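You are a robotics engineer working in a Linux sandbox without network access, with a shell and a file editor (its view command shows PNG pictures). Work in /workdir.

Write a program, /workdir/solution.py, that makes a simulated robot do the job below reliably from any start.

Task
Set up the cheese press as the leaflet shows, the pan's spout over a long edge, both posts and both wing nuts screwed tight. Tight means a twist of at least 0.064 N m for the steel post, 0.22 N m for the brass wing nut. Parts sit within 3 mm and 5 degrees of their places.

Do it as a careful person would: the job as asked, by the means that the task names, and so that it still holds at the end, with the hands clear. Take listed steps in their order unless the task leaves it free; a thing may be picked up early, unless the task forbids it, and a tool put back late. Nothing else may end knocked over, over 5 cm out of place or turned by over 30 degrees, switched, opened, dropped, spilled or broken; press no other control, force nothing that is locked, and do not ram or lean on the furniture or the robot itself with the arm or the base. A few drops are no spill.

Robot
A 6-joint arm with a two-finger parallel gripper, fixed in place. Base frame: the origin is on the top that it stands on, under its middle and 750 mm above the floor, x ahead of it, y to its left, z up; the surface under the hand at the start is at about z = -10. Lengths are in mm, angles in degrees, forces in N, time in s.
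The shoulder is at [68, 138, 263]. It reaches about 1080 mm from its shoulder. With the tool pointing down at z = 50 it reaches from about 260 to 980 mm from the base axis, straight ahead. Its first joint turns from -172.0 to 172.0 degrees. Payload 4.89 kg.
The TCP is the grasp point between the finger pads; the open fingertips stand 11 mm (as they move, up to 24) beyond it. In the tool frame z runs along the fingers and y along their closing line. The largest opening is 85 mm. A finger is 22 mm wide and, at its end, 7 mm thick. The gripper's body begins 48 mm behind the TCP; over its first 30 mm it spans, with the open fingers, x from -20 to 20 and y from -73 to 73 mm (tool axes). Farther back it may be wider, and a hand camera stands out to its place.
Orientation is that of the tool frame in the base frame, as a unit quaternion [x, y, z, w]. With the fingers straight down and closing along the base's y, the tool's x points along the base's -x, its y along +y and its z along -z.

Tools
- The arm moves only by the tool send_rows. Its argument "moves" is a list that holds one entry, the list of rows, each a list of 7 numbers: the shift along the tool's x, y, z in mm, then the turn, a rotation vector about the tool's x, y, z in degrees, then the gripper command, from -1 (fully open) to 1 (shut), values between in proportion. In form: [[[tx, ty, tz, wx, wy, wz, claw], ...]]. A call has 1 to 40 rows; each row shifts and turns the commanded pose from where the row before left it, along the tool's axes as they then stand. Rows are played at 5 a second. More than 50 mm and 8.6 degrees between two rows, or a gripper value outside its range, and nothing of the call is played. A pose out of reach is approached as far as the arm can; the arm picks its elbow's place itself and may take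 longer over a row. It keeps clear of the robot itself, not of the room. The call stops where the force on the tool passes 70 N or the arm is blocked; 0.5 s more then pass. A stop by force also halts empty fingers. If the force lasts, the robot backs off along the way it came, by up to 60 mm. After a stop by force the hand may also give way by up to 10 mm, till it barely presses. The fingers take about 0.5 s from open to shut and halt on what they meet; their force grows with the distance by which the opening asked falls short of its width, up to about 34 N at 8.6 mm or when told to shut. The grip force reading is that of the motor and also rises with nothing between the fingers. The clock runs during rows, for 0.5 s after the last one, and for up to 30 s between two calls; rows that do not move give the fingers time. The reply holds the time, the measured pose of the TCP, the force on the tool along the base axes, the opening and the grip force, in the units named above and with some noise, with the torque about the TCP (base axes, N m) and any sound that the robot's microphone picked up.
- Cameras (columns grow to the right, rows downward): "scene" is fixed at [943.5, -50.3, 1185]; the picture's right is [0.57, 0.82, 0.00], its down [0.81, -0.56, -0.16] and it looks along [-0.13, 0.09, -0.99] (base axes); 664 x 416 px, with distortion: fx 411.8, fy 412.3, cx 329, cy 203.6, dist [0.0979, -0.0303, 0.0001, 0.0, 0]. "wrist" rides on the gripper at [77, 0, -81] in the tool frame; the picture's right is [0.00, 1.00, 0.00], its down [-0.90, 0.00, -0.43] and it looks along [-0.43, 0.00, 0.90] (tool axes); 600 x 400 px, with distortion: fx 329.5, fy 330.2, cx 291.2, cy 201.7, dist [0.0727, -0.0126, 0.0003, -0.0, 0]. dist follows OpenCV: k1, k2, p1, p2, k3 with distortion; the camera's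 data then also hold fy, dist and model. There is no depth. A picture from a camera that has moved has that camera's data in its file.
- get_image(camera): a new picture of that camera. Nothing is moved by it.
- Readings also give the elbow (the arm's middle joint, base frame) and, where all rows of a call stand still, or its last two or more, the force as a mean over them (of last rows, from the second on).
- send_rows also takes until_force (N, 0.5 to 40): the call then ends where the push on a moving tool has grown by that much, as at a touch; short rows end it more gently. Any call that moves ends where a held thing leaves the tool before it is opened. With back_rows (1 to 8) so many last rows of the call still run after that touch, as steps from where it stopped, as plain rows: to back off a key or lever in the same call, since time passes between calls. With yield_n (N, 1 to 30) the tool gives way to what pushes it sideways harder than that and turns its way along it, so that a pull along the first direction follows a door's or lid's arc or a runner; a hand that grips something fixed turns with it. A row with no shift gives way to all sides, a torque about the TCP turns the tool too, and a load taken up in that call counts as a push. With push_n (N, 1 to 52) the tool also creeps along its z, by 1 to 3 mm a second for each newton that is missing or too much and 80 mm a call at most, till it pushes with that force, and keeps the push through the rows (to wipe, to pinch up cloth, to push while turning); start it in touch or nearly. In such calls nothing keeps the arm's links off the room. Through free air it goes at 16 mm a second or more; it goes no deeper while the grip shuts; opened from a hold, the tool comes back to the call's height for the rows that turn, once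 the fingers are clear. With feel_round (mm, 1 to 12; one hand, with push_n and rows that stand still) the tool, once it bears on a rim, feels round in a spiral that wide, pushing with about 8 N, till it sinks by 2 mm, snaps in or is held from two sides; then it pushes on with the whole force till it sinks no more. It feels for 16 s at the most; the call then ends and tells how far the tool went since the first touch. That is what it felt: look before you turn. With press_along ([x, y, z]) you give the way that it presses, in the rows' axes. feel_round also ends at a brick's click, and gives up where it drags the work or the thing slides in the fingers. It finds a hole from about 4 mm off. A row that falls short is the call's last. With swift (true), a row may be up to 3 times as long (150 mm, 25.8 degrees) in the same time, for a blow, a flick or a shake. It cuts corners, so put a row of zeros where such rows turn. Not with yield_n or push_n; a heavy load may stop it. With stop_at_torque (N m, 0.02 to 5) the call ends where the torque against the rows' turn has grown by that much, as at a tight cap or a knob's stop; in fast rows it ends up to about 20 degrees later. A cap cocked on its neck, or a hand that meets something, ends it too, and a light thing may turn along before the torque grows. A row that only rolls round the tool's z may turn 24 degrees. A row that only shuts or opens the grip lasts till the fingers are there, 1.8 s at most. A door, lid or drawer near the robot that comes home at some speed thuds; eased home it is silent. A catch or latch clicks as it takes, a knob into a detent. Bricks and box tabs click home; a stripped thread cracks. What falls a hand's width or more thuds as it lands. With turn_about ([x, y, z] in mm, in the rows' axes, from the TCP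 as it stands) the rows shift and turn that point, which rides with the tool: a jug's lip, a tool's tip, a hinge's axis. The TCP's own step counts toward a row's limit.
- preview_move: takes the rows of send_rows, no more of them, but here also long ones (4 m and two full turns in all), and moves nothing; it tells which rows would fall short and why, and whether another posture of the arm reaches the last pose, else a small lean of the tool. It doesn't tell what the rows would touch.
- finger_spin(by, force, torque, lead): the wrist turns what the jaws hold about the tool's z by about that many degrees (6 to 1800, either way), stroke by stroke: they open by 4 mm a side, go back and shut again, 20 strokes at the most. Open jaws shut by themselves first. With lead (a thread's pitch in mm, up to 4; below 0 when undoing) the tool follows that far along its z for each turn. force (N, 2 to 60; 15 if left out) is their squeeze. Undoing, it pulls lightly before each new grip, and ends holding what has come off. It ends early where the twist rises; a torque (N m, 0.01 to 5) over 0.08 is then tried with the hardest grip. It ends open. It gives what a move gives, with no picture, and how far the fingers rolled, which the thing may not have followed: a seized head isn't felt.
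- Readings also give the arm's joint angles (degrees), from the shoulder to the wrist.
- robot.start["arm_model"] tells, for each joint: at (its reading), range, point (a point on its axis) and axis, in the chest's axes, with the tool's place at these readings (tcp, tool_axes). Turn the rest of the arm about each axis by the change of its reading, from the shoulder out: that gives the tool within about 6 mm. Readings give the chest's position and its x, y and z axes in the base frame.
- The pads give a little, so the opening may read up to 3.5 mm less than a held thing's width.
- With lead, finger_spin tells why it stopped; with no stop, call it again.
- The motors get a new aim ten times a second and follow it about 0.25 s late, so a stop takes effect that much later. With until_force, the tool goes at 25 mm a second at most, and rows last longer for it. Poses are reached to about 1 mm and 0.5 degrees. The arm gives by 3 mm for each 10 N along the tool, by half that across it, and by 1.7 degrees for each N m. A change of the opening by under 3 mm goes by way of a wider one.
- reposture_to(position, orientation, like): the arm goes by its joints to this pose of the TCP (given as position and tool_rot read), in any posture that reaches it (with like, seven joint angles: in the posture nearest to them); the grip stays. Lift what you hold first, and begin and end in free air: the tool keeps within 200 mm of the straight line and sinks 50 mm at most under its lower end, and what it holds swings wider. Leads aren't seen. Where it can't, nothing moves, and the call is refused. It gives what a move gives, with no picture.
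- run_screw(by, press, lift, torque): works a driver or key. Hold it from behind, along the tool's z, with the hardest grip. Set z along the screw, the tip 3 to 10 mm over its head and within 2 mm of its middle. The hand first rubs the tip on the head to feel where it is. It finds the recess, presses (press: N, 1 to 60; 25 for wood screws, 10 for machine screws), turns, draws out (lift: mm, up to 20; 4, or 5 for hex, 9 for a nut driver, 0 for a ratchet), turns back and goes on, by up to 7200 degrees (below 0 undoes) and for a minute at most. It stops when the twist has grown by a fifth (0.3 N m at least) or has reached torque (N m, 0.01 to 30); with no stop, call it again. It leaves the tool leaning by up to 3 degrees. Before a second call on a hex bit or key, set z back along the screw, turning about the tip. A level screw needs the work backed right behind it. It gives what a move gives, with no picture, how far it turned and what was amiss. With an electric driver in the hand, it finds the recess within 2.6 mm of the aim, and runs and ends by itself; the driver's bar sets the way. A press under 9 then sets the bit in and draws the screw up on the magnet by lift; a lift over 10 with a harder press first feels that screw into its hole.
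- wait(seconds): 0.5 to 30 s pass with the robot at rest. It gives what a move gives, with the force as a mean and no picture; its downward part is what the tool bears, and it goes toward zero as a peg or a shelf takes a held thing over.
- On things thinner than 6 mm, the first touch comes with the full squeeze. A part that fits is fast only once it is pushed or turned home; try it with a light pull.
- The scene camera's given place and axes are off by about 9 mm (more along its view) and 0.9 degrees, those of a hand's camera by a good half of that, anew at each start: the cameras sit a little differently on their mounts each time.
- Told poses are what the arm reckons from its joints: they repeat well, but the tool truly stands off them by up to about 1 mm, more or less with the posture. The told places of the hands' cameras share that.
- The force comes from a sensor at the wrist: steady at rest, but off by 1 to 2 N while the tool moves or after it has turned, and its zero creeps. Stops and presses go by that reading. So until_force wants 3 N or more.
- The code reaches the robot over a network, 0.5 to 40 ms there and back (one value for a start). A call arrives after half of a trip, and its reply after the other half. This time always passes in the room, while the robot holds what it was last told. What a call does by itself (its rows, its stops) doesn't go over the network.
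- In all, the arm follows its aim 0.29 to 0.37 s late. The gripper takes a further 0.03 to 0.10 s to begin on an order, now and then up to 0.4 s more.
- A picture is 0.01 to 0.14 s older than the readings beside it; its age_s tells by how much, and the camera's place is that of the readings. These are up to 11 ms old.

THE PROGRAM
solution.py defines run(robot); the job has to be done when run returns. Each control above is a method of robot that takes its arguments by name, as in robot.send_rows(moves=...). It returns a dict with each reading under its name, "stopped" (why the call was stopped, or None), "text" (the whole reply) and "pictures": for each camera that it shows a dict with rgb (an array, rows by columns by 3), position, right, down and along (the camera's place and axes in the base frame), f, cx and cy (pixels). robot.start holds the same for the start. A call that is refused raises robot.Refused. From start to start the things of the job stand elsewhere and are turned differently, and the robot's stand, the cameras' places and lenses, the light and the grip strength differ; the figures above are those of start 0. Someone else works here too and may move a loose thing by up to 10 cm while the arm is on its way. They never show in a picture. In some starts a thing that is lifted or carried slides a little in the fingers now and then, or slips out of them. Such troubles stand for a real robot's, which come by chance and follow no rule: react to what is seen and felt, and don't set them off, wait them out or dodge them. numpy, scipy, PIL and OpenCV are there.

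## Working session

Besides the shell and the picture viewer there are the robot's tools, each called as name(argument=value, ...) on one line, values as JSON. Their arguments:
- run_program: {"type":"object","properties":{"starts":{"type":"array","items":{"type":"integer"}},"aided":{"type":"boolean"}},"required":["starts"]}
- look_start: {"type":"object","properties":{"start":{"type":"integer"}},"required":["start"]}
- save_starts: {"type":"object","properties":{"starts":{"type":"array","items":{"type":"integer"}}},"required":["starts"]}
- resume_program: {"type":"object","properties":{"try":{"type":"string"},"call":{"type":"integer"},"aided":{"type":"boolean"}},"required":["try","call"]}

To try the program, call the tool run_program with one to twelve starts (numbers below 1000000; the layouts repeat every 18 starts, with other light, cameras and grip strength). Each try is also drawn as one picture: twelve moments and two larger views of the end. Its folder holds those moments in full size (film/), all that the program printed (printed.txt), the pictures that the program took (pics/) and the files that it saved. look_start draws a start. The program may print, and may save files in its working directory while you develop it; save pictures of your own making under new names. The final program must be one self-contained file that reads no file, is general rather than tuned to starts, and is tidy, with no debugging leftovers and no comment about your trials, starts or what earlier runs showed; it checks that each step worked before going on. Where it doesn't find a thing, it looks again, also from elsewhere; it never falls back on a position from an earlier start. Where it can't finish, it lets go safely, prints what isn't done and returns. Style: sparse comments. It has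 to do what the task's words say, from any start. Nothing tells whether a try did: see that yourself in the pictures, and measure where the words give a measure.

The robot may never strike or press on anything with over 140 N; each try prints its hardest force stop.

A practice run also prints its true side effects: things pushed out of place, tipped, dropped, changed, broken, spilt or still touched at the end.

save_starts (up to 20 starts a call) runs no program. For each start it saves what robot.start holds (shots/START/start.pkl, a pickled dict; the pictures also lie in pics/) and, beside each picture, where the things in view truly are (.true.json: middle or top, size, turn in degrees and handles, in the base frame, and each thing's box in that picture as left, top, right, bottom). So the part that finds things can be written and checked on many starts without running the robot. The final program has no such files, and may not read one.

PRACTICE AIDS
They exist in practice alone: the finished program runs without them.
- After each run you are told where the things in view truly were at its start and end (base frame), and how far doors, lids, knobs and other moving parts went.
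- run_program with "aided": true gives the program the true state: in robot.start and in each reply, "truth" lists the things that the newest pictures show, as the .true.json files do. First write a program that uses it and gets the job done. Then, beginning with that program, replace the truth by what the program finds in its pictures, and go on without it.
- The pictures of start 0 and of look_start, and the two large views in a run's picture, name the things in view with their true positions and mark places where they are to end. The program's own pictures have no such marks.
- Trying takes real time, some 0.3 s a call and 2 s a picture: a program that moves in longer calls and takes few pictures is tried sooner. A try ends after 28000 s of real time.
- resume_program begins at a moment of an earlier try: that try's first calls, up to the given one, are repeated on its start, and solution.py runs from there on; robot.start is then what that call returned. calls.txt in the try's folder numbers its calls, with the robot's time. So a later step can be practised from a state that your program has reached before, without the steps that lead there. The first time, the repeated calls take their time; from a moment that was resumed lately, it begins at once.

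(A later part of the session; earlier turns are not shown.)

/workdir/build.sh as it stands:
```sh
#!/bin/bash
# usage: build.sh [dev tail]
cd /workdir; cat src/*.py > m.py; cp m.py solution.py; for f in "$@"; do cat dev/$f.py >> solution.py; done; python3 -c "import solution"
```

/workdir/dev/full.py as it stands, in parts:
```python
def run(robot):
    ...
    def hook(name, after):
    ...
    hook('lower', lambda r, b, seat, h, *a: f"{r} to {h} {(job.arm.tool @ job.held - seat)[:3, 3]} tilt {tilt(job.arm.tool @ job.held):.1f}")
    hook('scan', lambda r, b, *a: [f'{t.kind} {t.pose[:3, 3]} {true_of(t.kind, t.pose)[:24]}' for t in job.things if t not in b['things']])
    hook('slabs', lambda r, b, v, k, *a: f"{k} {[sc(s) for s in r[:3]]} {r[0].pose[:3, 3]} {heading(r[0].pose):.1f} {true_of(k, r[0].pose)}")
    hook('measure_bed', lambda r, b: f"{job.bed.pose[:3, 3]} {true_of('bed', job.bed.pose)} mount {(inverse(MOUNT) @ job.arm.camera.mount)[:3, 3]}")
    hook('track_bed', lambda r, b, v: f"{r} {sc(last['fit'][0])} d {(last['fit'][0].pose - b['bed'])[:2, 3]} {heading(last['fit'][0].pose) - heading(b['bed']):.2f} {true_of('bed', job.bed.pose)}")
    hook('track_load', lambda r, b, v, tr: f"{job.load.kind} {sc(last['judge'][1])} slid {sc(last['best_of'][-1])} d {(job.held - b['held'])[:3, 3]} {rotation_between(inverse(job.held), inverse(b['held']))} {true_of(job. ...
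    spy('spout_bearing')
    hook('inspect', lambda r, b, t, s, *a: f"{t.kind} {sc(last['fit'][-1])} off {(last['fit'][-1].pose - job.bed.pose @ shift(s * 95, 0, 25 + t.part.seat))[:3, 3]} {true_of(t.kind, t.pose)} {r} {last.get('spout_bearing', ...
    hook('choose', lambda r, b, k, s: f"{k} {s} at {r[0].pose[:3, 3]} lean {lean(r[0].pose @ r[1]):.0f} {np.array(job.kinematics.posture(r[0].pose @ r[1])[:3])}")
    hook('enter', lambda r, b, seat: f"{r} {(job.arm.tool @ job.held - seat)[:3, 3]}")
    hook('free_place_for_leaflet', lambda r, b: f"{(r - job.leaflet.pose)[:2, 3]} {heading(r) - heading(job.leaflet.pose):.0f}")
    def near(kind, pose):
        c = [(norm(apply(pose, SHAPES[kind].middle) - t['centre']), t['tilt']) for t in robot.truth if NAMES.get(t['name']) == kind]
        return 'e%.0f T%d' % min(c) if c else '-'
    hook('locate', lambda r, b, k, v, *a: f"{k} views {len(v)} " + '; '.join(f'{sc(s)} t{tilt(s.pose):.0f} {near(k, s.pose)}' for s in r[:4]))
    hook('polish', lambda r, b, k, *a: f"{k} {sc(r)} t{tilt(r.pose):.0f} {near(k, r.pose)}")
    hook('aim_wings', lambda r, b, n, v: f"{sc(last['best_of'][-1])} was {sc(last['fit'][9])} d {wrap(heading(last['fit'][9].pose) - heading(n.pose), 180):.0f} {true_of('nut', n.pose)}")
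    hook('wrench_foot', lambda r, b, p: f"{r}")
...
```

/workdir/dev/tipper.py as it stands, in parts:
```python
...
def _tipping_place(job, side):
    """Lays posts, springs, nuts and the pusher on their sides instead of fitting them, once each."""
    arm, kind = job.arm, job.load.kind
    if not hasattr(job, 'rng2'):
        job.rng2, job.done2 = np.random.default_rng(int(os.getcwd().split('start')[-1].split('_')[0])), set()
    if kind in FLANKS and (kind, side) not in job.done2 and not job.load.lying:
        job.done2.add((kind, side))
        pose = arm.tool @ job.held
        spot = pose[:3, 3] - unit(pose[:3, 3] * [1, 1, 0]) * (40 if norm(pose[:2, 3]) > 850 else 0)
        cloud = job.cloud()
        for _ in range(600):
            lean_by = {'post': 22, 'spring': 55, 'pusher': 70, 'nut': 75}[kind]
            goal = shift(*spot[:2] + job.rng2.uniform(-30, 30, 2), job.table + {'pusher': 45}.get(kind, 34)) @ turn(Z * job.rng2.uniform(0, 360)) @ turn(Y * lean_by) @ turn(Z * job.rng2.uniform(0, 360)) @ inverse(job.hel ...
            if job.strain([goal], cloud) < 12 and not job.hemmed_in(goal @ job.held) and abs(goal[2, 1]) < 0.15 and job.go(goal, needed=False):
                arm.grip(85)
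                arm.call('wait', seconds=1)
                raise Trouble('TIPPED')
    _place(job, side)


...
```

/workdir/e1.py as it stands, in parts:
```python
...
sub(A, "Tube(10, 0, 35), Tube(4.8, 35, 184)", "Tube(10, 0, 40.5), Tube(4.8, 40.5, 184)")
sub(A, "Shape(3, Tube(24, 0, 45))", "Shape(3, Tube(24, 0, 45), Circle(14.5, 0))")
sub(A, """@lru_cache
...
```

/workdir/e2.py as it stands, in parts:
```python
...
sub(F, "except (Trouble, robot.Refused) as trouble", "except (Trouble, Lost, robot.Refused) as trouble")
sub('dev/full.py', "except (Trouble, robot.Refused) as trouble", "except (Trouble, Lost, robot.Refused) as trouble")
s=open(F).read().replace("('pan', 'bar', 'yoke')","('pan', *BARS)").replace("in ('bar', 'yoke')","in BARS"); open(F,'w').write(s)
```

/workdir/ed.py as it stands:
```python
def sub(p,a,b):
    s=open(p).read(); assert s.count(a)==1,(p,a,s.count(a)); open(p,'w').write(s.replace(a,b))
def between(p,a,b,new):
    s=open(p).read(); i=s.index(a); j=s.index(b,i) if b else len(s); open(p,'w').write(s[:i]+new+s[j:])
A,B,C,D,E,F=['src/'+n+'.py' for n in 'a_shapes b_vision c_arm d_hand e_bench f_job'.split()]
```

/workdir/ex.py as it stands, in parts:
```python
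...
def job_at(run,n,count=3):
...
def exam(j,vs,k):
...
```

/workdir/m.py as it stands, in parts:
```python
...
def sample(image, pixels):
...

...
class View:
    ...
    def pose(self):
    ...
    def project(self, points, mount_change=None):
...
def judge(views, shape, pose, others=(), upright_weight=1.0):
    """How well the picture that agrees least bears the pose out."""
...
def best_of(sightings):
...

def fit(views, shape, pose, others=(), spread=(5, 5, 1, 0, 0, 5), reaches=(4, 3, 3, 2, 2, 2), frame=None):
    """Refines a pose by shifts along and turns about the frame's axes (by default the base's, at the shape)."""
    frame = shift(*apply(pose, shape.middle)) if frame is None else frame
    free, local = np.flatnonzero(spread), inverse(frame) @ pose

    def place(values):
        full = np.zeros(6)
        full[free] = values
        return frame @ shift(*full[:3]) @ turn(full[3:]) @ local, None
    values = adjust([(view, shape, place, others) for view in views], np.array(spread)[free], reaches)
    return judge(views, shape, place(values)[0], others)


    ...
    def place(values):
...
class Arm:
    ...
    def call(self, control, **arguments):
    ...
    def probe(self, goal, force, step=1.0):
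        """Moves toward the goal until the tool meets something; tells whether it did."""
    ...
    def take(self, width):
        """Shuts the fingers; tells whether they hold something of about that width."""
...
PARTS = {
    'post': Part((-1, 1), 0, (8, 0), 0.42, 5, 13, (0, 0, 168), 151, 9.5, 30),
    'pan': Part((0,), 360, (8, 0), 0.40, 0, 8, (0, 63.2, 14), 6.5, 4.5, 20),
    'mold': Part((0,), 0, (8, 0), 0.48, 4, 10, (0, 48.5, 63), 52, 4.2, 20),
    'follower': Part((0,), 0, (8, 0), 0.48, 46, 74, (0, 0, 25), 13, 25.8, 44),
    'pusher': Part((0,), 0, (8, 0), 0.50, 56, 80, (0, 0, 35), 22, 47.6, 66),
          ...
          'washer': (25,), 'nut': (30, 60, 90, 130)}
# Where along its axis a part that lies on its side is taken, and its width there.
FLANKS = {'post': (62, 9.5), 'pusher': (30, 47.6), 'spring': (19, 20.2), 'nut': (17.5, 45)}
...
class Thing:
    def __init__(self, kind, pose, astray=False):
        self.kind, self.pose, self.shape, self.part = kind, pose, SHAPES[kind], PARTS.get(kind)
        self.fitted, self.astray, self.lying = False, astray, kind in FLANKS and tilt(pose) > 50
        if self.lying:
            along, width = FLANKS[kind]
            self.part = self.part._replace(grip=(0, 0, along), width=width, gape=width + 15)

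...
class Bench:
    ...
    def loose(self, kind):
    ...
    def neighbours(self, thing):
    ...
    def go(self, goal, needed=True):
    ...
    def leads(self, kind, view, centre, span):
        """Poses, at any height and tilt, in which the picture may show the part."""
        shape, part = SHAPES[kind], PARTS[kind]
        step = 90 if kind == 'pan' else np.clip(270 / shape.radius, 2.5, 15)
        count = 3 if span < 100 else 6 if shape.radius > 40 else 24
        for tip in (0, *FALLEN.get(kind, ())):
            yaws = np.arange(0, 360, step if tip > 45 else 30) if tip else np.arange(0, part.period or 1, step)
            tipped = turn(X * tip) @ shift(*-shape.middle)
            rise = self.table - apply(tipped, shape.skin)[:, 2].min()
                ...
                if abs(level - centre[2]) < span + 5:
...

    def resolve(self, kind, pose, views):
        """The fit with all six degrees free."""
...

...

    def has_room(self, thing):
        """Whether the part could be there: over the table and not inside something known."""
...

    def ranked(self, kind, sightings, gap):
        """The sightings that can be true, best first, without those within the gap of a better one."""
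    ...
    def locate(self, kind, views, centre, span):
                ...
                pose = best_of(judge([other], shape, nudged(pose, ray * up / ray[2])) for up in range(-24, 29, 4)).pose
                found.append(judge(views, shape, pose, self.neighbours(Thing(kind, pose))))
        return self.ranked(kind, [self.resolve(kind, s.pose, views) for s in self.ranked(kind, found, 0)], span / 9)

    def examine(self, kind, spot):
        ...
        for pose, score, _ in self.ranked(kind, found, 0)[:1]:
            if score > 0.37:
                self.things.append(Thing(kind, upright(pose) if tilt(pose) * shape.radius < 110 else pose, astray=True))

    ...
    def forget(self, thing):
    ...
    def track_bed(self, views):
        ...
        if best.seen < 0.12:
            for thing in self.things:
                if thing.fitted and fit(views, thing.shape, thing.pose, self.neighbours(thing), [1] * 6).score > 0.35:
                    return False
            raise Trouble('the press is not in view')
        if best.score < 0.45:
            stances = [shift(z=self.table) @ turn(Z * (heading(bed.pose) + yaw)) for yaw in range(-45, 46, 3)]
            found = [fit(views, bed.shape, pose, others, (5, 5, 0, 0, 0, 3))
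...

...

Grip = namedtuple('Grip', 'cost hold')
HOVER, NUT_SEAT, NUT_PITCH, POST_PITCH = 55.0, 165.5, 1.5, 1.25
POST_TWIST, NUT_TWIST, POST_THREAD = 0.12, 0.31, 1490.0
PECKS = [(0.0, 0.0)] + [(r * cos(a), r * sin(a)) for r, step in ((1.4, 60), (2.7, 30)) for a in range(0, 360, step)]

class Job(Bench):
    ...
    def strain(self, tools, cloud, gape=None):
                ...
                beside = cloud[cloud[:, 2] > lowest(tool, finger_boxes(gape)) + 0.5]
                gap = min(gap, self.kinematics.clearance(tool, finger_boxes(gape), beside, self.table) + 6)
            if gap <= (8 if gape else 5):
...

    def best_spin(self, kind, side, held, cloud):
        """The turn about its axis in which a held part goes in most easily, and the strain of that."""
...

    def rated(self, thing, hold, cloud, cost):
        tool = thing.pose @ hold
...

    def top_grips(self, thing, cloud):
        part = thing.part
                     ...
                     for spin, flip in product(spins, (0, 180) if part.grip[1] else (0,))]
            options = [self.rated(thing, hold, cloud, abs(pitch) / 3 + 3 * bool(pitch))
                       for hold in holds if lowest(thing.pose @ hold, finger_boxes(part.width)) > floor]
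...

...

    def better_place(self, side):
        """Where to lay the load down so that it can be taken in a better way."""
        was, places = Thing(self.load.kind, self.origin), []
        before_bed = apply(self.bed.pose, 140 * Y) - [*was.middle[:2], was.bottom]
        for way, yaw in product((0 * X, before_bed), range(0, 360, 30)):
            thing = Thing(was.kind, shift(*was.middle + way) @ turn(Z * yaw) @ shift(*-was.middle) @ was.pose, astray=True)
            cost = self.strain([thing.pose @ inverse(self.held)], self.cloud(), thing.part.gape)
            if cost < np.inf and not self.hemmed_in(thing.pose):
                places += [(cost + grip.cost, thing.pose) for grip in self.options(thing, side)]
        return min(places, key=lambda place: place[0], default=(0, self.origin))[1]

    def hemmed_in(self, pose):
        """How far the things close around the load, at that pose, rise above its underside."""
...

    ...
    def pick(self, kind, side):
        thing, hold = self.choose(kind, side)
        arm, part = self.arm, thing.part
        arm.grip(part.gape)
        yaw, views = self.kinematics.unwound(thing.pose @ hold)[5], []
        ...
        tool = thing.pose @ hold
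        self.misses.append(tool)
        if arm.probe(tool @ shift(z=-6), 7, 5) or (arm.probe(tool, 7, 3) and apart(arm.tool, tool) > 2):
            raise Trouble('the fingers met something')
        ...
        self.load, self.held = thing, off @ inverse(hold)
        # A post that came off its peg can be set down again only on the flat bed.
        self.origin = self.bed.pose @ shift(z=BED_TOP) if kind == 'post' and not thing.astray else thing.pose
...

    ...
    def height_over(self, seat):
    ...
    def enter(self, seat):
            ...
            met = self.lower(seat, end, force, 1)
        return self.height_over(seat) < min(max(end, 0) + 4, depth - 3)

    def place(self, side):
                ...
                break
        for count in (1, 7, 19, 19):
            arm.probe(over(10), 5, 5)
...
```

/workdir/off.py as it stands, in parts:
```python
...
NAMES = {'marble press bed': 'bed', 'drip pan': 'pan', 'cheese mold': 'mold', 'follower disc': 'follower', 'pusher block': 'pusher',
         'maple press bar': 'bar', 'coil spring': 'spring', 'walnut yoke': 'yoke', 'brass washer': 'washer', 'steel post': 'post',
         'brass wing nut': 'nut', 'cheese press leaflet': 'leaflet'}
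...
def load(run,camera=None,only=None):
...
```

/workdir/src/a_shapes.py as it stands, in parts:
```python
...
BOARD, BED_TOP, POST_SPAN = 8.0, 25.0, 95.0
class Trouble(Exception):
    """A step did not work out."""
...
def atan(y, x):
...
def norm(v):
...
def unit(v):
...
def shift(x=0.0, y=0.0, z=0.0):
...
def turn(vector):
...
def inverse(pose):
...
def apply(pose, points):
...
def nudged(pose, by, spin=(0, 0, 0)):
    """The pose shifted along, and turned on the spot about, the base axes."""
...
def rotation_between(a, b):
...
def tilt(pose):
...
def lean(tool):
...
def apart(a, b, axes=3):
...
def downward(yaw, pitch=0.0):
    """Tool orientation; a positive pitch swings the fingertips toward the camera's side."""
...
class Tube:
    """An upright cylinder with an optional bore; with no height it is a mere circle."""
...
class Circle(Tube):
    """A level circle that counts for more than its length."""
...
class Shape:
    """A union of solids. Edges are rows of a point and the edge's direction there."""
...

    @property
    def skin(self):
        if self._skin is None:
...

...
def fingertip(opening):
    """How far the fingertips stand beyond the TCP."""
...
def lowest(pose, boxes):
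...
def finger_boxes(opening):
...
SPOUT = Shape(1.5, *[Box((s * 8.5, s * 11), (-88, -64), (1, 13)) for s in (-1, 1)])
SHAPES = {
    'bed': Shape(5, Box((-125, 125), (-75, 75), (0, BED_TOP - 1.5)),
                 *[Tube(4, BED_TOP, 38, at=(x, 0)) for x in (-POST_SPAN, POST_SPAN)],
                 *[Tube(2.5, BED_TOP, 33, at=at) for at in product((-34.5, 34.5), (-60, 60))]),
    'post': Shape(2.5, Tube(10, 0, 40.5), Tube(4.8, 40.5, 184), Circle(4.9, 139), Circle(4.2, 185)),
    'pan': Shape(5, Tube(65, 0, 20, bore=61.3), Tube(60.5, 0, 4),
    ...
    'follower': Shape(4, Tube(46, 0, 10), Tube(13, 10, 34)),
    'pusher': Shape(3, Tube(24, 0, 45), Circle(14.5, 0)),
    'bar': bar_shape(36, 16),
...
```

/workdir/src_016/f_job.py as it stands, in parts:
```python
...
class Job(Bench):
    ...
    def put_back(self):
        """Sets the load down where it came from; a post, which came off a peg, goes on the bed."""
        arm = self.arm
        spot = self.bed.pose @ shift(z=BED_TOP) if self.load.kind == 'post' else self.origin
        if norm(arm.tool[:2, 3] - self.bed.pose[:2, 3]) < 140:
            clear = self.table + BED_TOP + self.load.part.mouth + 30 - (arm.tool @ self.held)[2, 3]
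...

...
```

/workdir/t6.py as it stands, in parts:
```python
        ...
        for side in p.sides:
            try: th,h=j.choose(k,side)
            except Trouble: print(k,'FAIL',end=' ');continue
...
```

View /workdir/v/a.png

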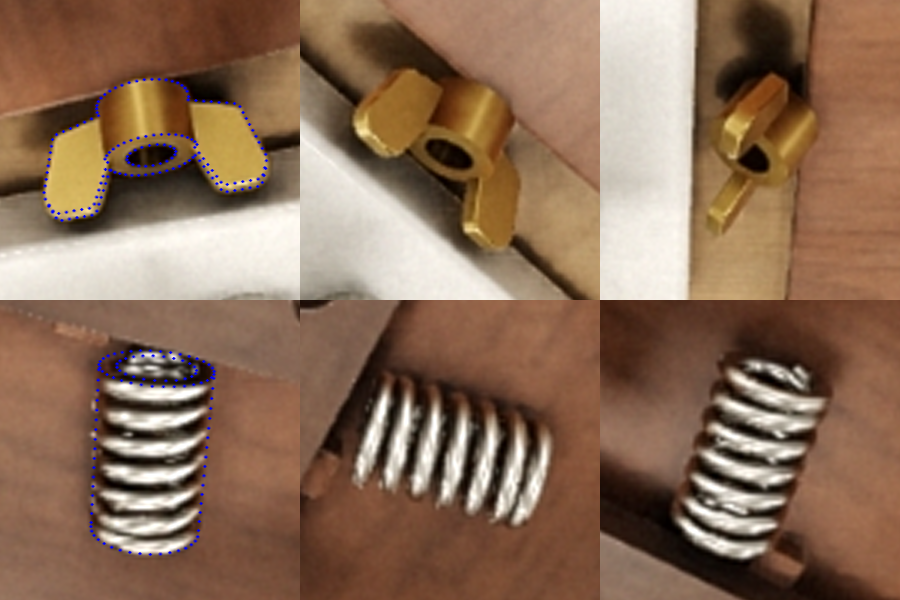

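```bash
cd /workdir && cat > e4.py <<'EOF'
from ed import *
sub(A, "Shape(3, Tube(24, 0, 45), Circle(14.5, 0))", "Shape(3, Tube(24, 0, 45))")
sub(A, "SHAPES = {", "HOLLOW = Shape(3, Circle(13.7, 0))\nSHAPES = {")
sub(B, "def fit(views", '''def steely(view, pose):
    """The share of a post's length along which it is greyer than what lies on both sides of it."""
    axis = apply(pose, np.outer(np.linspace(5, 180, 24), Z))
    side = 16 * unit(np.cross(pose[:3, 2], view.eye - axis))
    colour = sample(view.image, view.project(np.array([axis, axis - side, axis + side])))
    grey = colour[..., 2] / colour[..., 0]
    return np.mean(grey[0] > grey[1:].max(0) + 0.04)


def ribbed(view, pose):
    """How clearly coils run across the flank of a spring."""
    flank = 8.5 * unit(apply(inverse(pose), view.eye) * [1, 1, 0])
    pixels = view.project(apply(pose, flank + np.outer(np.linspace(2, 30, 30), Z)))
    x, y = unit(pixels[-1] - pixels[0])
    return np.mean(sample(view.field, pixels) @ [x * x - y * y, 2 * x * y])


def hollow(view, pose):
    """Above zero if the pusher's socket shows in its underside, below zero if it shows in its top."""
    facing = unit(view.eye - apply(pose, 22.5 * Z)) @ pose[:3, 2]
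    return -np.sign(facing) * (abs(facing) > 0.25) * judge([view], HOLLOW, pose @ shift(z=45 * (facing > 0))).score


CUES = {'post': steely, 'spring': ribbed, 'pusher': hollow}


def fit(views''')
between(E, "# Where along its axis", "GAZE =", '''# Other grips, for a part that has fallen: the spot, the width and, unless it is round there, the closing line.
FLANKS = {'post': [((0, 0, 62), 9.5, None), ((0, 0, 82), 9.5, None)],
          'pusher': [((0, 0, 30), 47.6, None)],
          'spring': [((0, 0, 17), 20.2, None)],
          'nut': [((0, 0, 7), 18.7, Y), ((0, 0, 17.5), 45, X), ((17, 0, 15), 4, Y), ((-17, 0, 15), 4, Y)]}
''')
between(E, "        self.fitted, self.astray, self.lying", "    @property\n    def bottom", '''        self.fitted, self.astray, self.lying = False, astray, tilt(pose) > 50

''')
sub(E, "count = 3 if span < 100 else 6 if shape.radius > 40 else 24", "count = 4 if span < 100 else 24 if len(part.sides) > 1 else 6")
between(E, "    def resolve(self", "    def has_room", '''    def weigh(self, kind, pose, views):
        """Judges a pose by the part's edges and, where these say too little, by its surface."""
        seen = judge(views, SHAPES[kind], pose, self.neighbours(Thing(kind, pose)))
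        cue = np.mean([CUES[kind](view, pose) for view in views]) if kind in CUES else 0
        return seen._replace(score=seen.score * (seen.seen if kind == 'post' else 1) + 0.3 * cue)

    def resolve(self, kind, pose, views):
        """The fit with all six degrees free."""
        shape, spread = SHAPES[kind], (3, 3, 3, 4, 4, 4 * bool(PARTS[kind].period))
        others, frame = self.neighbours(Thing(kind, pose)), pose @ shift(*shape.middle)
        return self.weigh(kind, fit(views, shape, pose, others, spread, (6, 5, 4, 3, 3, 2, 2), frame).pose, views)

    def polish(self, kind, best, views):
        """Jolts a sighting out of fits that are only nearly right."""
        middle = shift(*SHAPES[kind].middle)
        jolts = [shift(*axis * way) for axis in (X, Y, Z) for way in (-7, 7)]
        jolts += [turn(axis * angle) for axis in (X, Y) for angle in (-12, -5, 5, 12)]
        jolts += [turn(X * 180)] * int(tilt(best.pose) > 70)
        jolts += [turn(Z * yaw) @ turn(X * 90) for yaw in range(0, 180, 20) if kind == 'spring']
        for _ in range(4):
            starts = [best.pose @ middle @ jolt @ inverse(middle) for jolt in jolts]
            if kind == 'pan':
                starts.append(best_of(judge(views, SPOUT, best.pose @ turn(Z * spin)) for spin in range(360)).pose)
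            better = self.ranked(kind, [self.resolve(kind, start, views) for start in starts if tilt(start) < 150], 0)
            if not better or better[0].score < best.score + 0.01:
                break
            best = better[0]
        return best

''')
sub(E, "found.append(judge(views, shape, pose, self.neighbours(Thing(kind, pose))))", "found.append(self.weigh(kind, pose, views))")
between(E, "            for thing in self.things:\n                if thing.fitted and fit(", "        if best.score < 0.45:\n            stances", '''            found = [fit(views, t.shape, t.pose, self.neighbours(t), [1] * 6) for t in self.things if t.fitted]
            if max((s.score for s in found if s.seen > 0.1), default=1) > 0.33:
                return False
            raise Trouble('the press is not where it was')
''')

sub(F, "'cost hold')", "'cost hold part')")
sub(F, "((1.4, 60), (2.7, 30))", "((1.4, 60), (2.7, 30), (4, 20))")
sub(F, "(1, 7, 19, 19)", "(1, 7, 19, 37)")
sub(F, "beside, self.table) + 6)", "beside, self.table) + 7.5)")
between(F, "    def rated(self", "    def top_grips", '''    def rated(self, thing, grip, cloud):
        tool = thing.pose @ grip.hold
        tried = sum((tool[:3, 1] @ miss[:3, 1]) ** 4 for miss in self.misses if apart(tool, miss) < 25)
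        strain = self.strain([tool, tool @ shift(z=-HOVER), nudged(tool, Z * 30)], cloud, grip.part.gape)
        return grip._replace(cost=grip.cost + strain + 30 * tried)

''')
between(F, "            options = [self.rated(thing, hold", "    def better_place", '''            options = [self.rated(thing, Grip(abs(pitch) / 3 + 3 * bool(pitch) + narrower, hold, part._replace(gape=part.gape - narrower)), cloud)
                       for hold in holds if lowest(thing.pose @ hold, finger_boxes(part.width)) > floor
                       for narrower in (0, 8)[:1 + thing.astray]]
            yield from sorted(options, key=lambda grip: grip.cost)[:1]

    def side_grips(self, thing, cloud):
        """Grips from above that are slanting or sideways ones once the part is upright again."""
        floor = thing.bottom + 0.8
        for index, (spot, width, across) in enumerate(FLANKS.get(thing.kind, ())):
            if across is None and not thing.lying:
                continue
            part = thing.part._replace(grip=spot, width=width, gape=width + 11)
            line = unit(np.cross(Z, thing.pose[:3, 2]) if across is None else thing.pose[:3, :3] @ across)
            slope = atan(line[2], norm(line[:2]))
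            frame = shift(*apply(thing.pose, spot)) @ turn(Z * atan(-line[0], line[1])) @ turn(X * (slope - np.clip(slope, -11, 11)))
            for pitch, flip in product(range(-63, 64, 7), (0, 180)):
                options = []
                for aside, depth in product((0, -4.5, 4.5, -8, 8), (10, 6.5, 3.5)):
                    tool = frame @ downward(flip, pitch) @ shift(aside, 0, depth - fingertip(width))
                    hold, low = inverse(thing.pose) @ tool, lowest(tool, finger_boxes(width))
                    cost = (abs(pitch) ** 2 + lean(hold) ** 2) / 300 + 100 / min(depth, 11 - abs(aside)) + 4 * index
                    if low > floor:
                        options.append(Grip(cost + 8 * (low < self.table + BOARD), hold, part))
                yield from sorted((self.rated(thing, grip, cloud) for grip in options), key=lambda grip: grip.cost)[:1]

    def grips(self, thing, cloud):
        """The best ways to take the part for each lean of the hand; a hold is the tool's pose in the part's frame."""
        found = [*([] if thing.lying else self.top_grips(thing, cloud)), *(self.side_grips(thing, cloud) if thing.astray else [])]
        return [grip for grip in found if grip.cost < np.inf]

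    def options(self, thing, side):
        """The grips, costed up to the seat; one in which the part cannot be fitted still serves to move it."""
        cloud = self.cloud(thing)
        return [grip._replace(cost=grip.cost + min(self.best_spin(thing.kind, side, inverse(grip.hold), cloud)[0], 500))
                for grip in self.grips(thing, cloud)]

    def choose(self, kind, side):
        options = [(thing, grip) for thing in self.loose(kind) for grip in self.options(thing, side)]
        if not options:
            self.forget(self.loose(kind)[-1])
            raise Trouble('there is no way to grip it')
        return min(options, key=lambda option: option[1].cost)

''')
between(F, "        was, places = Thing(", "    def hemmed_in", '''        was, places = Thing(self.load.kind, self.origin), []
        before_bed = apply(self.bed.pose, 140 * Y) - [*was.middle[:2], was.bottom]
        for way, yaw in product((before_bed, 0 * X), range(0, 360, 45)):
            thing = Thing(was.kind, shift(*was.middle + way) @ turn(Z * yaw) @ shift(*-was.middle) @ was.pose, astray=True)
            cost = self.strain([thing.pose @ inverse(self.held)], self.cloud(), self.load.part.gape)
            if cost < np.inf and not self.hemmed_in(thing.pose):
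                places += [(cost + grip.cost, thing.pose) for grip in self.options(thing, side)]
        return min(places, key=lambda place: place[0], default=(0, self.origin))[1]

''')
sub(F, """        thing, hold = self.choose(kind, side)
        arm, part = self.arm, thing.part
""", """        arm = self.arm
        thing, (_, hold, part) = self.choose(kind, side)
""")
between(F, "        self.misses.append(tool)\n", "        # A post that came", '''        met = arm.probe(tool @ shift(z=-6), 7, 5) or (arm.probe(tool, 7, 3) and apart(arm.tool, tool) > 2)
        off = shift(*(inverse(arm.tool) @ tool)[:3, 3] * [1, 0, 1]) @ turn(Y * rotation_between(arm.tool, tool))
        if met or not arm.take(part.width):
            self.misses.append(tool)
            self.forget(thing)
            raise Trouble('the fingers met something' if met else 'the fingers did not close on it')
        self.load, self.held, thing.part = thing, off @ inverse(hold), part
''')
sub(F, "        return self.height_over(seat) < min(max(end, 0) + 4, depth - 3)", "        return (met or end > 0) and self.height_over(seat) < min(max(end, 0) + 4, depth - 3)")
s=open('dev/full.py').read().replace("r[0].pose @ r[1])","r[0].pose @ r[1].hold)").replace("""[:3])}")
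    hook('enter'""","""[:3])} in {lean(r[1].hold):.0f} w {r[1].part.width} c {r[1].cost:.0f}")
    hook('enter'"""); open('dev/full.py','w').write(s)
for f in ('t.py','t6.py'):
    s=open(f).read().replace("th,h=j.choose(k,side)","th,(_,h,_)=j.choose(k,side)"); open(f,'w').write(s)
EOF
python3 e4.py; ./build.sh log full tipper
grep -h -B1 "## enter True" runs/01[578]_start*/log.txt | grep "## lower" | awk '{print $3,$5}' | sort | uniq -c
cat > t8.py <<'EOF'
from ex import *
for a in sys.argv[1:]:
    run,n,k=a.split(':'); j,vs=job_at(('018_start'+run) if '_' not in run else run,int(n)); t=time.time(); s=exam(j,vs,k); sh=SHAPES[k]
    if not s: print(a,'none'); continue
    e,T=min([(norm(apply(s.pose,sh.middle)-t['centre']),t['tilt']) for v in vs for t in v.o['truth'] if NAMES.get(t['name'])==k],default=(999,0))
    msg=f'{a} {s.score:.2f} t{tilt(s.pose):.0f} T{T} e{e:.0f} {s.pose[:2,2]} {time.time()-t:.0f}s'
    if e<5:
        th=Thing(k,s.pose,True); j.things.append(th); t=time.time(); o=j.options(th,PARTS[k].sides[-1])
        if o: g=min(o,key=lambda g:g.cost); msg+=f' n{len(o)} c{g.cost:.0f} lean {lean(th.pose@g.hold):.0f}/{lean(g.hold):.0f} w{g.part.width} {apply(inverse(g.hold),g.part.grip)} {time.time()-t:.0f}s'
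        else: msg+=' NO GRIP'
    print(msg,flush=True)
EOF
(python3 t8.py 1:1206:nut 1:743:spring 1:849:spring 1:894:spring 1:900:spring 12:594:spring 6:1002:spring 2:1082:pusher 1:453:pusher 1:655:pusher 6:1206:nut 12:900:nut > /tmp/a 2>&1 & python3 t8.py 7:57:post 7:331:post 7:494:post 2:187:post 41:440:post 41:290:post 2:333:post 41:370:post 017_start1:623:nut > /tmp/b 2>&1; wait; cat /tmp/a /tmp/b)
```

```text
     38 False 1.0
     37 False 6.0
    187 True -7.0
      4 True 0
      3 True 2
1:1206:nut 0.62 t32 T32 e1 [-0.37 -0.39] 14s n4 c63 lean 14/46 w45 [-8.   -0.   15.07] 3s
1:743:spring 0.61 t91 T90 e1 [-0.45  0.89] 11s n29 c32 lean 35/56 w20.2 [ 4.5  -0.   17.35] 1s
1:849:spring 0.60 t88 T90 e6 [-0.85  0.52] 8s
1:894:spring 0.52 t94 T90 e3 [ 0.8  -0.59] 8s n14 c54 lean 14/80 w20.2 [-4.5  -0.   17.35] 1s
1:900:spring 0.68 t87 T90 e0 [-0.84  0.54] 8s n16 c49 lean 7/80 w20.2 [-0.   -0.   17.35] 1s
12:594:spring 0.53 t89 T90 e1 [0.04 1.  ] 13s n27 c36 lean 21/68 w20.2 [ 4.5   0.   17.35] 2s
6:1002:spring 0.59 t89 T90 e1 [1. 0.] 13s n13 c39 lean 28/61 w20.2 [-4.5   0.   17.35] 1s
2:1082:pusher 0.85 t90 T90 e1 [-0.51 -0.86] 5s n33 c25 lean 49/41 w47.6 [ 0.   -0.   11.16] 3s
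1:453:pusher 0.87 t90 T90 e1 [-0.33 -0.95] 7s n32 c25 lean 49/41 w47.6 [-0.   -0.   11.16] 3s
1:655:pusher 0.94 t90 T90 e0 [-0.32 -0.95] 6s n32 c25 lean 49/41 w47.6 [ 0.    0.   11.16] 3s
6:1206:nut 0.64 t0 T0 e1 [-0.    0.01] 9s n128 c1 lean 0/0 w18.7 [ 0.   0.  18.4] 10s
12:900:nut 0.61 t127 T127 e2 [0.47 0.65] 8s n2 c598 lean 0/127 w45 [-4.5  -0.   18.07] 0s
7:57:post 0.28 t90 T0 e266 [-0.71 -0.71] 16s
7:331:post 0.25 t96 T92 e328 [0.73 0.68] 14s
7:494:post 0.24 t97 T92 e370 [-0.74 -0.66] 13s
2:187:post 0.36 t93 T92 e316 [-0.04 -1.  ] 18s
41:440:post 0.23 t98 T95 e266 [0.12 0.98] 12s
41:290:post 0.66 t94 T95 e1 [-0.82 -0.56] 13s n50 c43 lean 28/66 w9.5 [ 4.5   0.   17.49] 3s
2:333:post 0.69 t91 T92 e3 [ 0.17 -0.99] 13s n52 c44 lean 21/70 w9.5 [-4.5  -0.   17.49] 2s
41:370:post 0.64 t94 T95 e1 [-0.82 -0.56] 11s n49 c41 lean 14/80 w9.5 [ 0.    0.   13.99] 3s
017_start1:623:nut 0.27 t145 T69 e18 [-0.5  -0.29] 13s
```

```bash
cd /workdir && python3 - <<'EOF'
from ed import *
sub(E, "if score > 0.37:", "if score > 0.42:")
sub('dev/tipper.py', "    if kind in FLANKS and (kind", """    if kind in ('nut', 'washer', 'spring') and side == 1 and (kind, side) not in job.done2:
        job.done2.add((kind, side))
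        for _ in range(200):
            u = job.rng2.uniform
            spot = job.bed.pose @ shift(u(125, 145) if kind != 'spring' else u(90, 135), u(-65, 65), u(50, 110)) @ turn(Z * u(0, 360))
            if job.strain([spot @ inverse(job.held)], job.cloud(), 40) < 16 and job.go(spot @ inverse(job.held), needed=False):
                arm.grip(job.load.part.width + 8)
                arm.call('wait', seconds=1)
                raise Trouble('GAPDROP')
    if kind in FLANKS and side < 1 and (kind""")
EOF
./build.sh log full tipper; cp -r src src_019
```

```text
(no output)
```

run_program(starts=[1,7,41,2,12,6], aided=true)

```text
start 1: the program ran to its end; ended at 1924 s after 804 calls; force stops 0; side effects: none; picture: runs/019_start1/film.png
truly, at the start (base frame, mm): marble press bed middle [622.0, 94.0, 19.0], turned 42.0 degrees; drip pan middle [348.0, -269.0, 18.0], turned 45.0 degrees; cheese mold middle [522.0, -117.0, 43.0], turned 45.0 degrees; follower disc middle [389.0, -100.0, 25.0], turned 45.0 degrees; pusher block middle [462.0, -211.0, 31.0], turned 45.0 degrees; maple press bar middle [918.0, 185.0, 24.0], turned 45.0 degrees; coil spring middle [760.0, 201.0, 24.0], turned 45.0 degrees; coil spring middle [799.0, 240.0, 24.0], turned 45.0 degrees; walnut yoke middle [873.0, 230.0, 22.0], turned 45.0 degrees; brass washer middle [1032.0, 302.0, 18.0], turned 45.0 degrees; brass washer middle [989.0, 344.0, 18.0], turned 45.0 degrees; steel post middle [840.0, 376.0, 101.0], turned 45.0 degrees; brass wing nut middle [849.0, 290.0, 19.0], turned 45.0 degrees; steel post middle [897.0, 433.0, 101.0], turned 45.0 degrees; brass wing nut middle [909.0, 350.0, 19.0], turned 45.0 degrees; cheese press leaflet middle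 [329.0, 294.0, 133.0], turned 59.0 degrees
truly, at the end (base frame, mm): marble press bed middle [622.0, 95.0, 19.0], turned 42.0 degrees; drip pan middle [616.0, 104.0, 35.0], turned -139.0 degrees; cheese mold middle [623.0, 95.0, 64.0], turned 88.0 degrees; follower disc middle [623.0, 95.0, 88.0], turned 57.0 degrees; pusher block middle [623.0, 96.0, 103.0], turned 37.0 degrees; maple press bar middle [622.0, 95.0, 134.0], turned 42.0 degrees; coil spring middle [551.0, 32.0, 158.0], turned 148.0 degrees; coil spring middle [693.0, 160.0, 158.0], turned 32.0 degrees; walnut yoke middle [622.0, 96.0, 180.0], turned 42.0 degrees; brass washer middle [720.0, 195.0, 7.0], turned 19.0 degrees; brass washer middle [551.0, 32.0, 188.0], turned -30.0 degrees; steel post middle [693.0, 159.0, 118.0], turned -27.0 degrees; brass wing nut middle [849.0, 290.0, 19.0], turned 45.0 degrees; steel post middle [552.0, 31.0, 118.0], turned -33.0 degrees; brass wing nut middle [909.0, 350.0, 19.0], turned 45.0 degrees; cheese press leaflet middle [348.0, 315.0, 133.0], turned 35.0 degrees
[60] fitting the post: TIPPED
[449] fitting the pusher: TIPPED
[525] fitting the spring: TIPPED
[549] fitting the spring: the fingers did not close on it
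[602] fitting the spring: GAPDROP
[708] fitting the washer: GAPDROP
[723] fitting the washer: there is no way to grip it
[736] fitting the washer: there is no way to grip it
[749] fitting the washer: there is no way to grip it
[762] fitting the washer: there is no way to grip it
[775] fitting the washer: there is no way to grip it
[788] fitting the washer: there is no way to grip it
[801] fitting the washer: there is no way to grip it
[804] Stopped: fitting the washer failed
[804] Not done: washer, nut, nut, tightening the nuts cpu 503

start 7: the program ran to its end; ended at 3206 s after 1056 calls; force stops 1, the hardest at 85 N; side effects: none; picture: runs/019_start7/film.png
truly, at the start (base frame, mm): marble press bed middle [631.0, 83.0, 19.0], turned 46.0 degrees; drip pan middle [337.0, -269.0, 18.0], turned 39.0 degrees; cheese mold middle [523.0, -133.0, 43.0], turned 39.0 degrees; follower disc middle [393.0, -104.0, 25.0], turned 39.0 degrees; pusher block middle [455.0, -221.0, 31.0], turned 39.0 degrees; maple press bar middle [918.0, 185.0, 24.0], turned 45.0 degrees; coil spring middle [760.0, 202.0, 24.0], turned 45.0 degrees; coil spring middle [799.0, 240.0, 24.0], turned 45.0 degrees; walnut yoke middle [873.0, 231.0, 22.0], turned 45.0 degrees; brass washer middle [1032.0, 302.0, 18.0], turned 45.0 degrees; brass washer middle [989.0, 344.0, 18.0], turned 45.0 degrees; steel post middle [840.0, 376.0, 101.0], turned 45.0 degrees; brass wing nut middle [849.0, 290.0, 19.0], turned 45.0 degrees; steel post middle [897.0, 433.0, 101.0], turned 45.0 degrees; brass wing nut middle [909.0, 350.0, 19.0], turned 45.0 degrees; cheese press leaflet middle [408.0, 378.0, 133.0], turned 33.0 degrees
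truly, at the end (base frame, mm): marble press bed middle [629.0, 73.0, 19.0], turned 43.0 degrees; drip pan middle [637.0, 65.0, 35.0], turned 43.0 degrees; cheese mold middle [628.0, 73.0, 64.0], turned 82.0 degrees; follower disc middle [627.0, 73.0, 88.0], turned 52.0 degrees; pusher block middle [627.0, 73.0, 103.0], turned 52.0 degrees; maple press bar middle [629.0, 73.0, 134.0], turned 43.0 degrees; walnut yoke middle [629.0, 73.0, 180.0], turned 43.0 degrees; brass washer middle [559.0, 8.0, 188.0], turned -29.0 degrees; brass washer middle [763.0, 133.0, 3.0], turned 97.0 degrees; steel post middle [699.0, 137.0, 118.0], turned -93.0 degrees; steel post middle [559.0, 8.0, 118.0], turned -27.0 degrees; brass wing nut middle [909.0, 350.0, 19.0], turned 45.0 degrees; press parts board middle [875.0, 277.0, 10.0], turned 45.0 degrees; cheese press leaflet middle [407.0, 378.0, 133.0], turned 33.0 degrees
[35] fitting the post: TIPPED
[73] fitting the post: it left the fingers
[125] fitting the post: it is not where it was
[226] fitting the post: there is no way to grip it
[238] fitting the post: there is no way to grip it
[251] fitting the post: there is no way to grip it
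[264] fitting the post: there is no way to grip it
[277] fitting the post: there is no way to grip it
[298] fitting the post: it left the fingers
[465] fitting the pusher: TIPPED
[542] fitting the spring: TIPPED
[564] fitting the spring: the fingers met something
[593] fitting the spring: there is no free way for the arm
[658] fitting the spring: the arm was held up: stopped in row 14: the force on the tool passed its limit at 85 N (the readings are from after the stop); the commanded pose is now the measured one
[684] fitting the spring: there is no free way for the arm
[709] fitting the spring: there is no free way for the arm
[734] fitting the spring: there is no free way for the arm
[759] fitting the spring: there is no free way for the arm
[837] fitting the washer: it left the fingers
[897] fitting the washer: GAPDROP
[940] fitting the washer: the fingers met something
[964] fitting the washer: the fingers met something
[982] fitting the washer: the fingers met something
[1000] fitting the washer: the fingers met something
[1019] fitting the washer: the fingers met something
[1037] fitting the washer: the fingers met something
[1055] fitting the washer: the fingers met something
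[1056] Stopped: fitting the washer failed
[1056] Not done: washer, nut, nut, tightening the nuts cpu 1094

start 41: the program ran to its end; ended at 1597 s after 555 calls; force stops 0; side effects: none; picture: runs/019_start41/film.png
truly, at the start (base frame, mm): marble press bed middle [719.0, -43.0, 9.0], turned 87.0 degrees; drip pan middle [802.0, -499.0, 8.0], turned 94.0 degrees; cheese mold middle [801.0, -268.0, 33.0], turned 94.0 degrees; follower disc middle [702.0, -357.0, 15.0], turned 94.0 degrees; pusher block middle [833.0, -375.0, 21.0], turned 94.0 degrees; maple press bar middle [868.0, 230.0, 14.0], turned 90.0 degrees; coil spring middle [745.0, 130.0, 14.0], turned 90.0 degrees; coil spring middle [745.0, 185.0, 14.0], turned 90.0 degrees; walnut yoke middle [804.0, 230.0, 12.0], turned 90.0 degrees; brass washer middle [866.0, 393.0, 8.0], turned 90.0 degrees; brass washer middle [806.0, 393.0, 8.0], turned 90.0 degrees; steel post middle [678.0, 310.0, 91.0], turned 90.0 degrees; brass wing nut middle [745.0, 255.0, 9.0], turned 90.0 degrees; steel post middle [678.0, 390.0, 91.0], turned 90.0 degrees; brass wing nut middle [745.0, 340.0, 9.0], turned 90.0 degrees; gingham napkin middle [291.0, 347.0, 10.0], its own corners [[385.0, 295.0, -9.0], [348.0, 393.0, -9.0], [285.0, 472.0, -9.0], [173.0, 292.0, -8.0]], 23% lying open
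truly, at the end (base frame, mm): marble press bed middle [719.0, -43.0, 9.0], turned 87.0 degrees; drip pan middle [802.0, -499.0, 8.0], turned 94.0 degrees; cheese mold middle [801.0, -268.0, 33.0], turned 94.0 degrees; follower disc middle [702.0, -357.0, 15.0], turned 94.0 degrees; pusher block middle [833.0, -375.0, 21.0], turned 94.0 degrees; maple press bar middle [868.0, 230.0, 14.0], turned 90.0 degrees; coil spring middle [746.0, 130.0, 14.0], turned 90.0 degrees; coil spring middle [745.0, 185.0, 14.0], turned 90.0 degrees; walnut yoke middle [804.0, 230.0, 12.0], turned 90.0 degrees; brass washer middle [865.0, 393.0, 8.0], turned 90.0 degrees; brass washer middle [805.0, 393.0, 8.0], turned 90.0 degrees; steel post middle [653.0, 304.0, 3.0], turned -47.0 degrees; brass wing nut middle [745.0, 255.0, 9.0], turned 90.0 degrees; steel post middle [715.0, -138.0, 108.0], turned 58.0 degrees; brass wing nut middle [744.0, 340.0, 9.0], turned 90.0 degrees; cheese press leaflet middle [413.0, -170.0, 123.0], turned 104.0 degrees
[56] fitting the post: TIPPED
[417] fitting the post: it would not go in
[440] fitting the post: the fingers met something
[459] fitting the post: the fingers met something
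[477] fitting the post: the fingers met something
[496] fitting the post: the fingers met something
[514] fitting the post: the fingers met something
[534] fitting the post: the fingers met something
[552] fitting the post: the fingers met something
[555] Stopped: fitting the post failed
[555] Not done: post, pan, mold, follower, pusher, bar, spring, spring, yoke, washer, washer, nut, nut, tightening the nuts cpu 520

start 2: the program ran to its end; ended at 2152 s after 685 calls; force stops 0; side effects: none; picture: runs/019_start2/film.png
truly, at the start (base frame, mm): marble press bed middle [735.0, -50.0, 9.0], turned 90.0 degrees; drip pan middle [802.0, -496.0, 8.0], turned 93.0 degrees; cheese mold middle [803.0, -266.0, 33.0], turned 93.0 degrees; follower disc middle [702.0, -354.0, 15.0], turned 93.0 degrees; pusher block middle [834.0, -372.0, 21.0], turned 93.0 degrees; maple press bar middle [868.0, 230.0, 14.0], turned 90.0 degrees; coil spring middle [745.0, 130.0, 14.0], turned 90.0 degrees; coil spring middle [745.0, 185.0, 14.0], turned 90.0 degrees; walnut yoke middle [804.0, 230.0, 12.0], turned 90.0 degrees; brass washer middle [866.0, 393.0, 8.0], turned 90.0 degrees; brass washer middle [806.0, 393.0, 8.0], turned 90.0 degrees; steel post middle [678.0, 310.0, 91.0], turned 90.0 degrees; brass wing nut middle [745.0, 255.0, 9.0], turned 90.0 degrees; steel post middle [678.0, 390.0, 91.0], turned 90.0 degrees; brass wing nut middle [745.0, 340.0, 9.0], turned 90.0 degrees; cheese press leaflet middle [373.0, -7.0, 123.0], turned 109.0 degrees
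truly, at the end (base frame, mm): marble press bed middle [735.0, -51.0, 9.0], turned 90.0 degrees; drip pan middle [746.0, -50.0, 25.0], turned 92.0 degrees; cheese mold middle [734.0, -51.0, 54.0], turned 66.0 degrees; follower disc middle [734.0, -51.0, 78.0], turned 125.0 degrees; pusher block middle [735.0, -51.0, 93.0], turned 123.0 degrees; maple press bar middle [735.0, -51.0, 126.0], turned -90.0 degrees; coil spring middle [735.0, -146.0, 143.0], turned -180.0 degrees; coil spring middle [817.0, 84.0, 0.0], turned 81.0 degrees; walnut yoke middle [804.0, 231.0, 12.0], turned 91.0 degrees; brass washer middle [866.0, 393.0, 8.0], turned 90.0 degrees; brass washer middle [806.0, 393.0, 8.0], turned 90.0 degrees; steel post middle [736.0, 44.0, 108.0], turned 9.0 degrees; brass wing nut middle [745.0, 255.0, 9.0], turned 90.0 degrees; steel post middle [735.0, -146.0, 108.0], turned 59.0 degrees; brass wing nut middle [745.0, 340.0, 9.0], turned 90.0 degrees
[30] fitting the post: TIPPED
[174] fitting the post: it is not where it was
[358] fitting the pusher: TIPPED
[435] fitting the spring: TIPPED
[498] fitting the spring: GAPDROP
[519] fitting the spring: there is no way to grip it
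[560] fitting the spring: the fingers did not close on it
[575] fitting the spring: there is no way to grip it
[588] fitting the spring: there is no way to grip it
[645] fitting the spring: there is no way to grip it
[664] fitting the spring: there is no way to grip it
[682] fitting the spring: the fingers did not close on it
[685] Stopped: fitting the spring failed
[685] Not done: spring, yoke, washer, washer, nut, nut, tightening the nuts cpu 868

start 12: the program ran to its end; ended at 3367 s after 1809 calls; force stops 0; side effects: none; picture: runs/019_start12/film.png
truly, at the start (base frame, mm): marble press bed middle [611.0, 106.0, 19.0], turned 48.0 degrees; drip pan middle [366.0, -287.0, 18.0], turned 49.0 degrees; cheese mold middle [529.0, -123.0, 43.0], turned 49.0 degrees; follower disc middle [396.0, -115.0, 25.0], turned 49.0 degrees; pusher block middle [476.0, -221.0, 31.0], turned 49.0 degrees; maple press bar middle [918.0, 185.0, 24.0], turned 45.0 degrees; coil spring middle [760.0, 202.0, 24.0], turned 45.0 degrees; coil spring middle [799.0, 240.0, 24.0], turned 45.0 degrees; walnut yoke middle [873.0, 231.0, 22.0], turned 45.0 degrees; brass washer middle [1032.0, 302.0, 18.0], turned 45.0 degrees; brass washer middle [989.0, 344.0, 18.0], turned 45.0 degrees; steel post middle [840.0, 376.0, 101.0], turned 45.0 degrees; brass wing nut middle [849.0, 290.0, 19.0], turned 45.0 degrees; steel post middle [897.0, 433.0, 101.0], turned 45.0 degrees; brass wing nut middle [909.0, 350.0, 19.0], turned 45.0 degrees; curd board middle [410.0, -182.0, 4.0], turned 49.0 degrees
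truly, at the end (base frame, mm): marble press bed middle [611.0, 107.0, 19.0], turned 48.0 degrees; drip pan middle [619.0, 99.0, 35.0], turned 48.0 degrees; cheese mold middle [611.0, 107.0, 64.0], turned 96.0 degrees; follower disc middle [611.0, 108.0, 87.0], turned 67.0 degrees; pusher block middle [611.0, 107.0, 103.0], turned 37.0 degrees; maple press bar middle [611.0, 107.0, 133.0], turned 49.0 degrees; walnut yoke middle [610.0, 108.0, 179.0], turned 49.0 degrees; brass washer middle [674.0, 179.0, 187.0], turned -87.0 degrees; brass washer middle [547.0, 36.0, 188.0], turned -28.0 degrees; steel post middle [674.0, 178.0, 118.0], turned 65.0 degrees; brass wing nut middle [548.0, 36.0, 201.0], turned -100.0 degrees; steel post middle [548.0, 36.0, 118.0], turned -27.0 degrees; brass wing nut middle [674.0, 178.0, 201.0], turned -177.0 degrees; cheese press leaflet middle [367.0, 326.0, 133.0], turned 52.0 degrees
[42] fitting the post: TIPPED
[339] fitting the post: it would not go in
[515] fitting the pusher: TIPPED
[799] fitting the pusher: it would not go in
[827] fitting the pusher: it left the fingers
[902] fitting the spring: TIPPED
[956] fitting the spring: GAPDROP
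[976] fitting the spring: the fingers met something
[1217] fitting the spring: it would not go in
[1287] fitting the yoke: it left the fingers
[1361] fitting the washer: GAPDROP
[1382] fitting the washer: the fingers met something
[1402] fitting the washer: the fingers met something
[1476] fitting the nut: GAPDROP
[1809] done cpu 588

start 6: the program ran to its end; ended at 2845 s after 1847 calls; force stops 0; side effects: none; picture: runs/019_start6/film.png
truly, at the start (base frame, mm): marble press bed middle [733.0, -40.0, 9.0], turned 91.0 degrees; drip pan middle [797.0, -496.0, 8.0], turned 86.0 degrees; cheese mold middle [825.0, -268.0, 33.0], turned 86.0 degrees; follower disc middle [715.0, -343.0, 15.0], turned 86.0 degrees; pusher block middle [843.0, -377.0, 21.0], turned 86.0 degrees; maple press bar middle [868.0, 230.0, 14.0], turned 90.0 degrees; coil spring middle [745.0, 130.0, 14.0], turned 90.0 degrees; coil spring middle [745.0, 185.0, 14.0], turned 90.0 degrees; walnut yoke middle [804.0, 230.0, 12.0], turned 90.0 degrees; brass washer middle [866.0, 393.0, 8.0], turned 90.0 degrees; brass washer middle [806.0, 393.0, 8.0], turned 90.0 degrees; steel post middle [678.0, 310.0, 91.0], turned 90.0 degrees; brass wing nut middle [745.0, 255.0, 9.0], turned 90.0 degrees; steel post middle [678.0, 390.0, 91.0], turned 90.0 degrees; brass wing nut middle [745.0, 340.0, 9.0], turned 90.0 degrees; curd board middle [767.0, -386.0, -6.0], turned 86.0 degrees
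truly, at the end (base frame, mm): marble press bed middle [733.0, -41.0, 9.0], turned 91.0 degrees; drip pan middle [745.0, -43.0, 25.0], turned 92.0 degrees; cheese mold middle [735.0, -43.0, 54.0], turned 59.0 degrees; follower disc middle [736.0, -44.0, 78.0], turned 118.0 degrees; pusher block middle [689.0, -382.0, 21.0], turned -90.0 degrees; maple press bar middle [868.0, 230.0, 14.0], turned 90.0 degrees; coil spring middle [745.0, 130.0, 14.0], turned 90.0 degrees; coil spring middle [747.0, 183.0, 14.0], turned 90.0 degrees; walnut yoke middle [804.0, 230.0, 12.0], turned 90.0 degrees; brass washer middle [866.0, 393.0, 8.0], turned 90.0 degrees; brass washer middle [806.0, 393.0, 8.0], turned 90.0 degrees; steel post middle [731.0, 54.0, 108.0], turned -135.0 degrees; brass wing nut middle [745.0, 255.0, 9.0], turned 90.0 degrees; steel post middle [735.0, -136.0, 108.0], turned 66.0 degrees; brass wing nut middle [745.0, 340.0, 9.0], turned 90.0 degrees
[30] fitting the post: TIPPED
[281] fitting the pan: it is not where it was
[378] fitting the pusher: TIPPED
[402] fitting the pusher: it left the fingers
[639] fitting the pusher: it would not go in
[878] fitting the pusher: it would not go in
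[1117] fitting the pusher: it would not go in
[1356] fitting the pusher: it would not go in
[1595] fitting the pusher: it would not go in
[1840] fitting the pusher: it would not go in
[1847] Stopped: fitting the pusher failed
[1847] Not done: pusher, bar, spring, spring, yoke, washer, washer, nut, nut, tightening the nuts cpu 410
```

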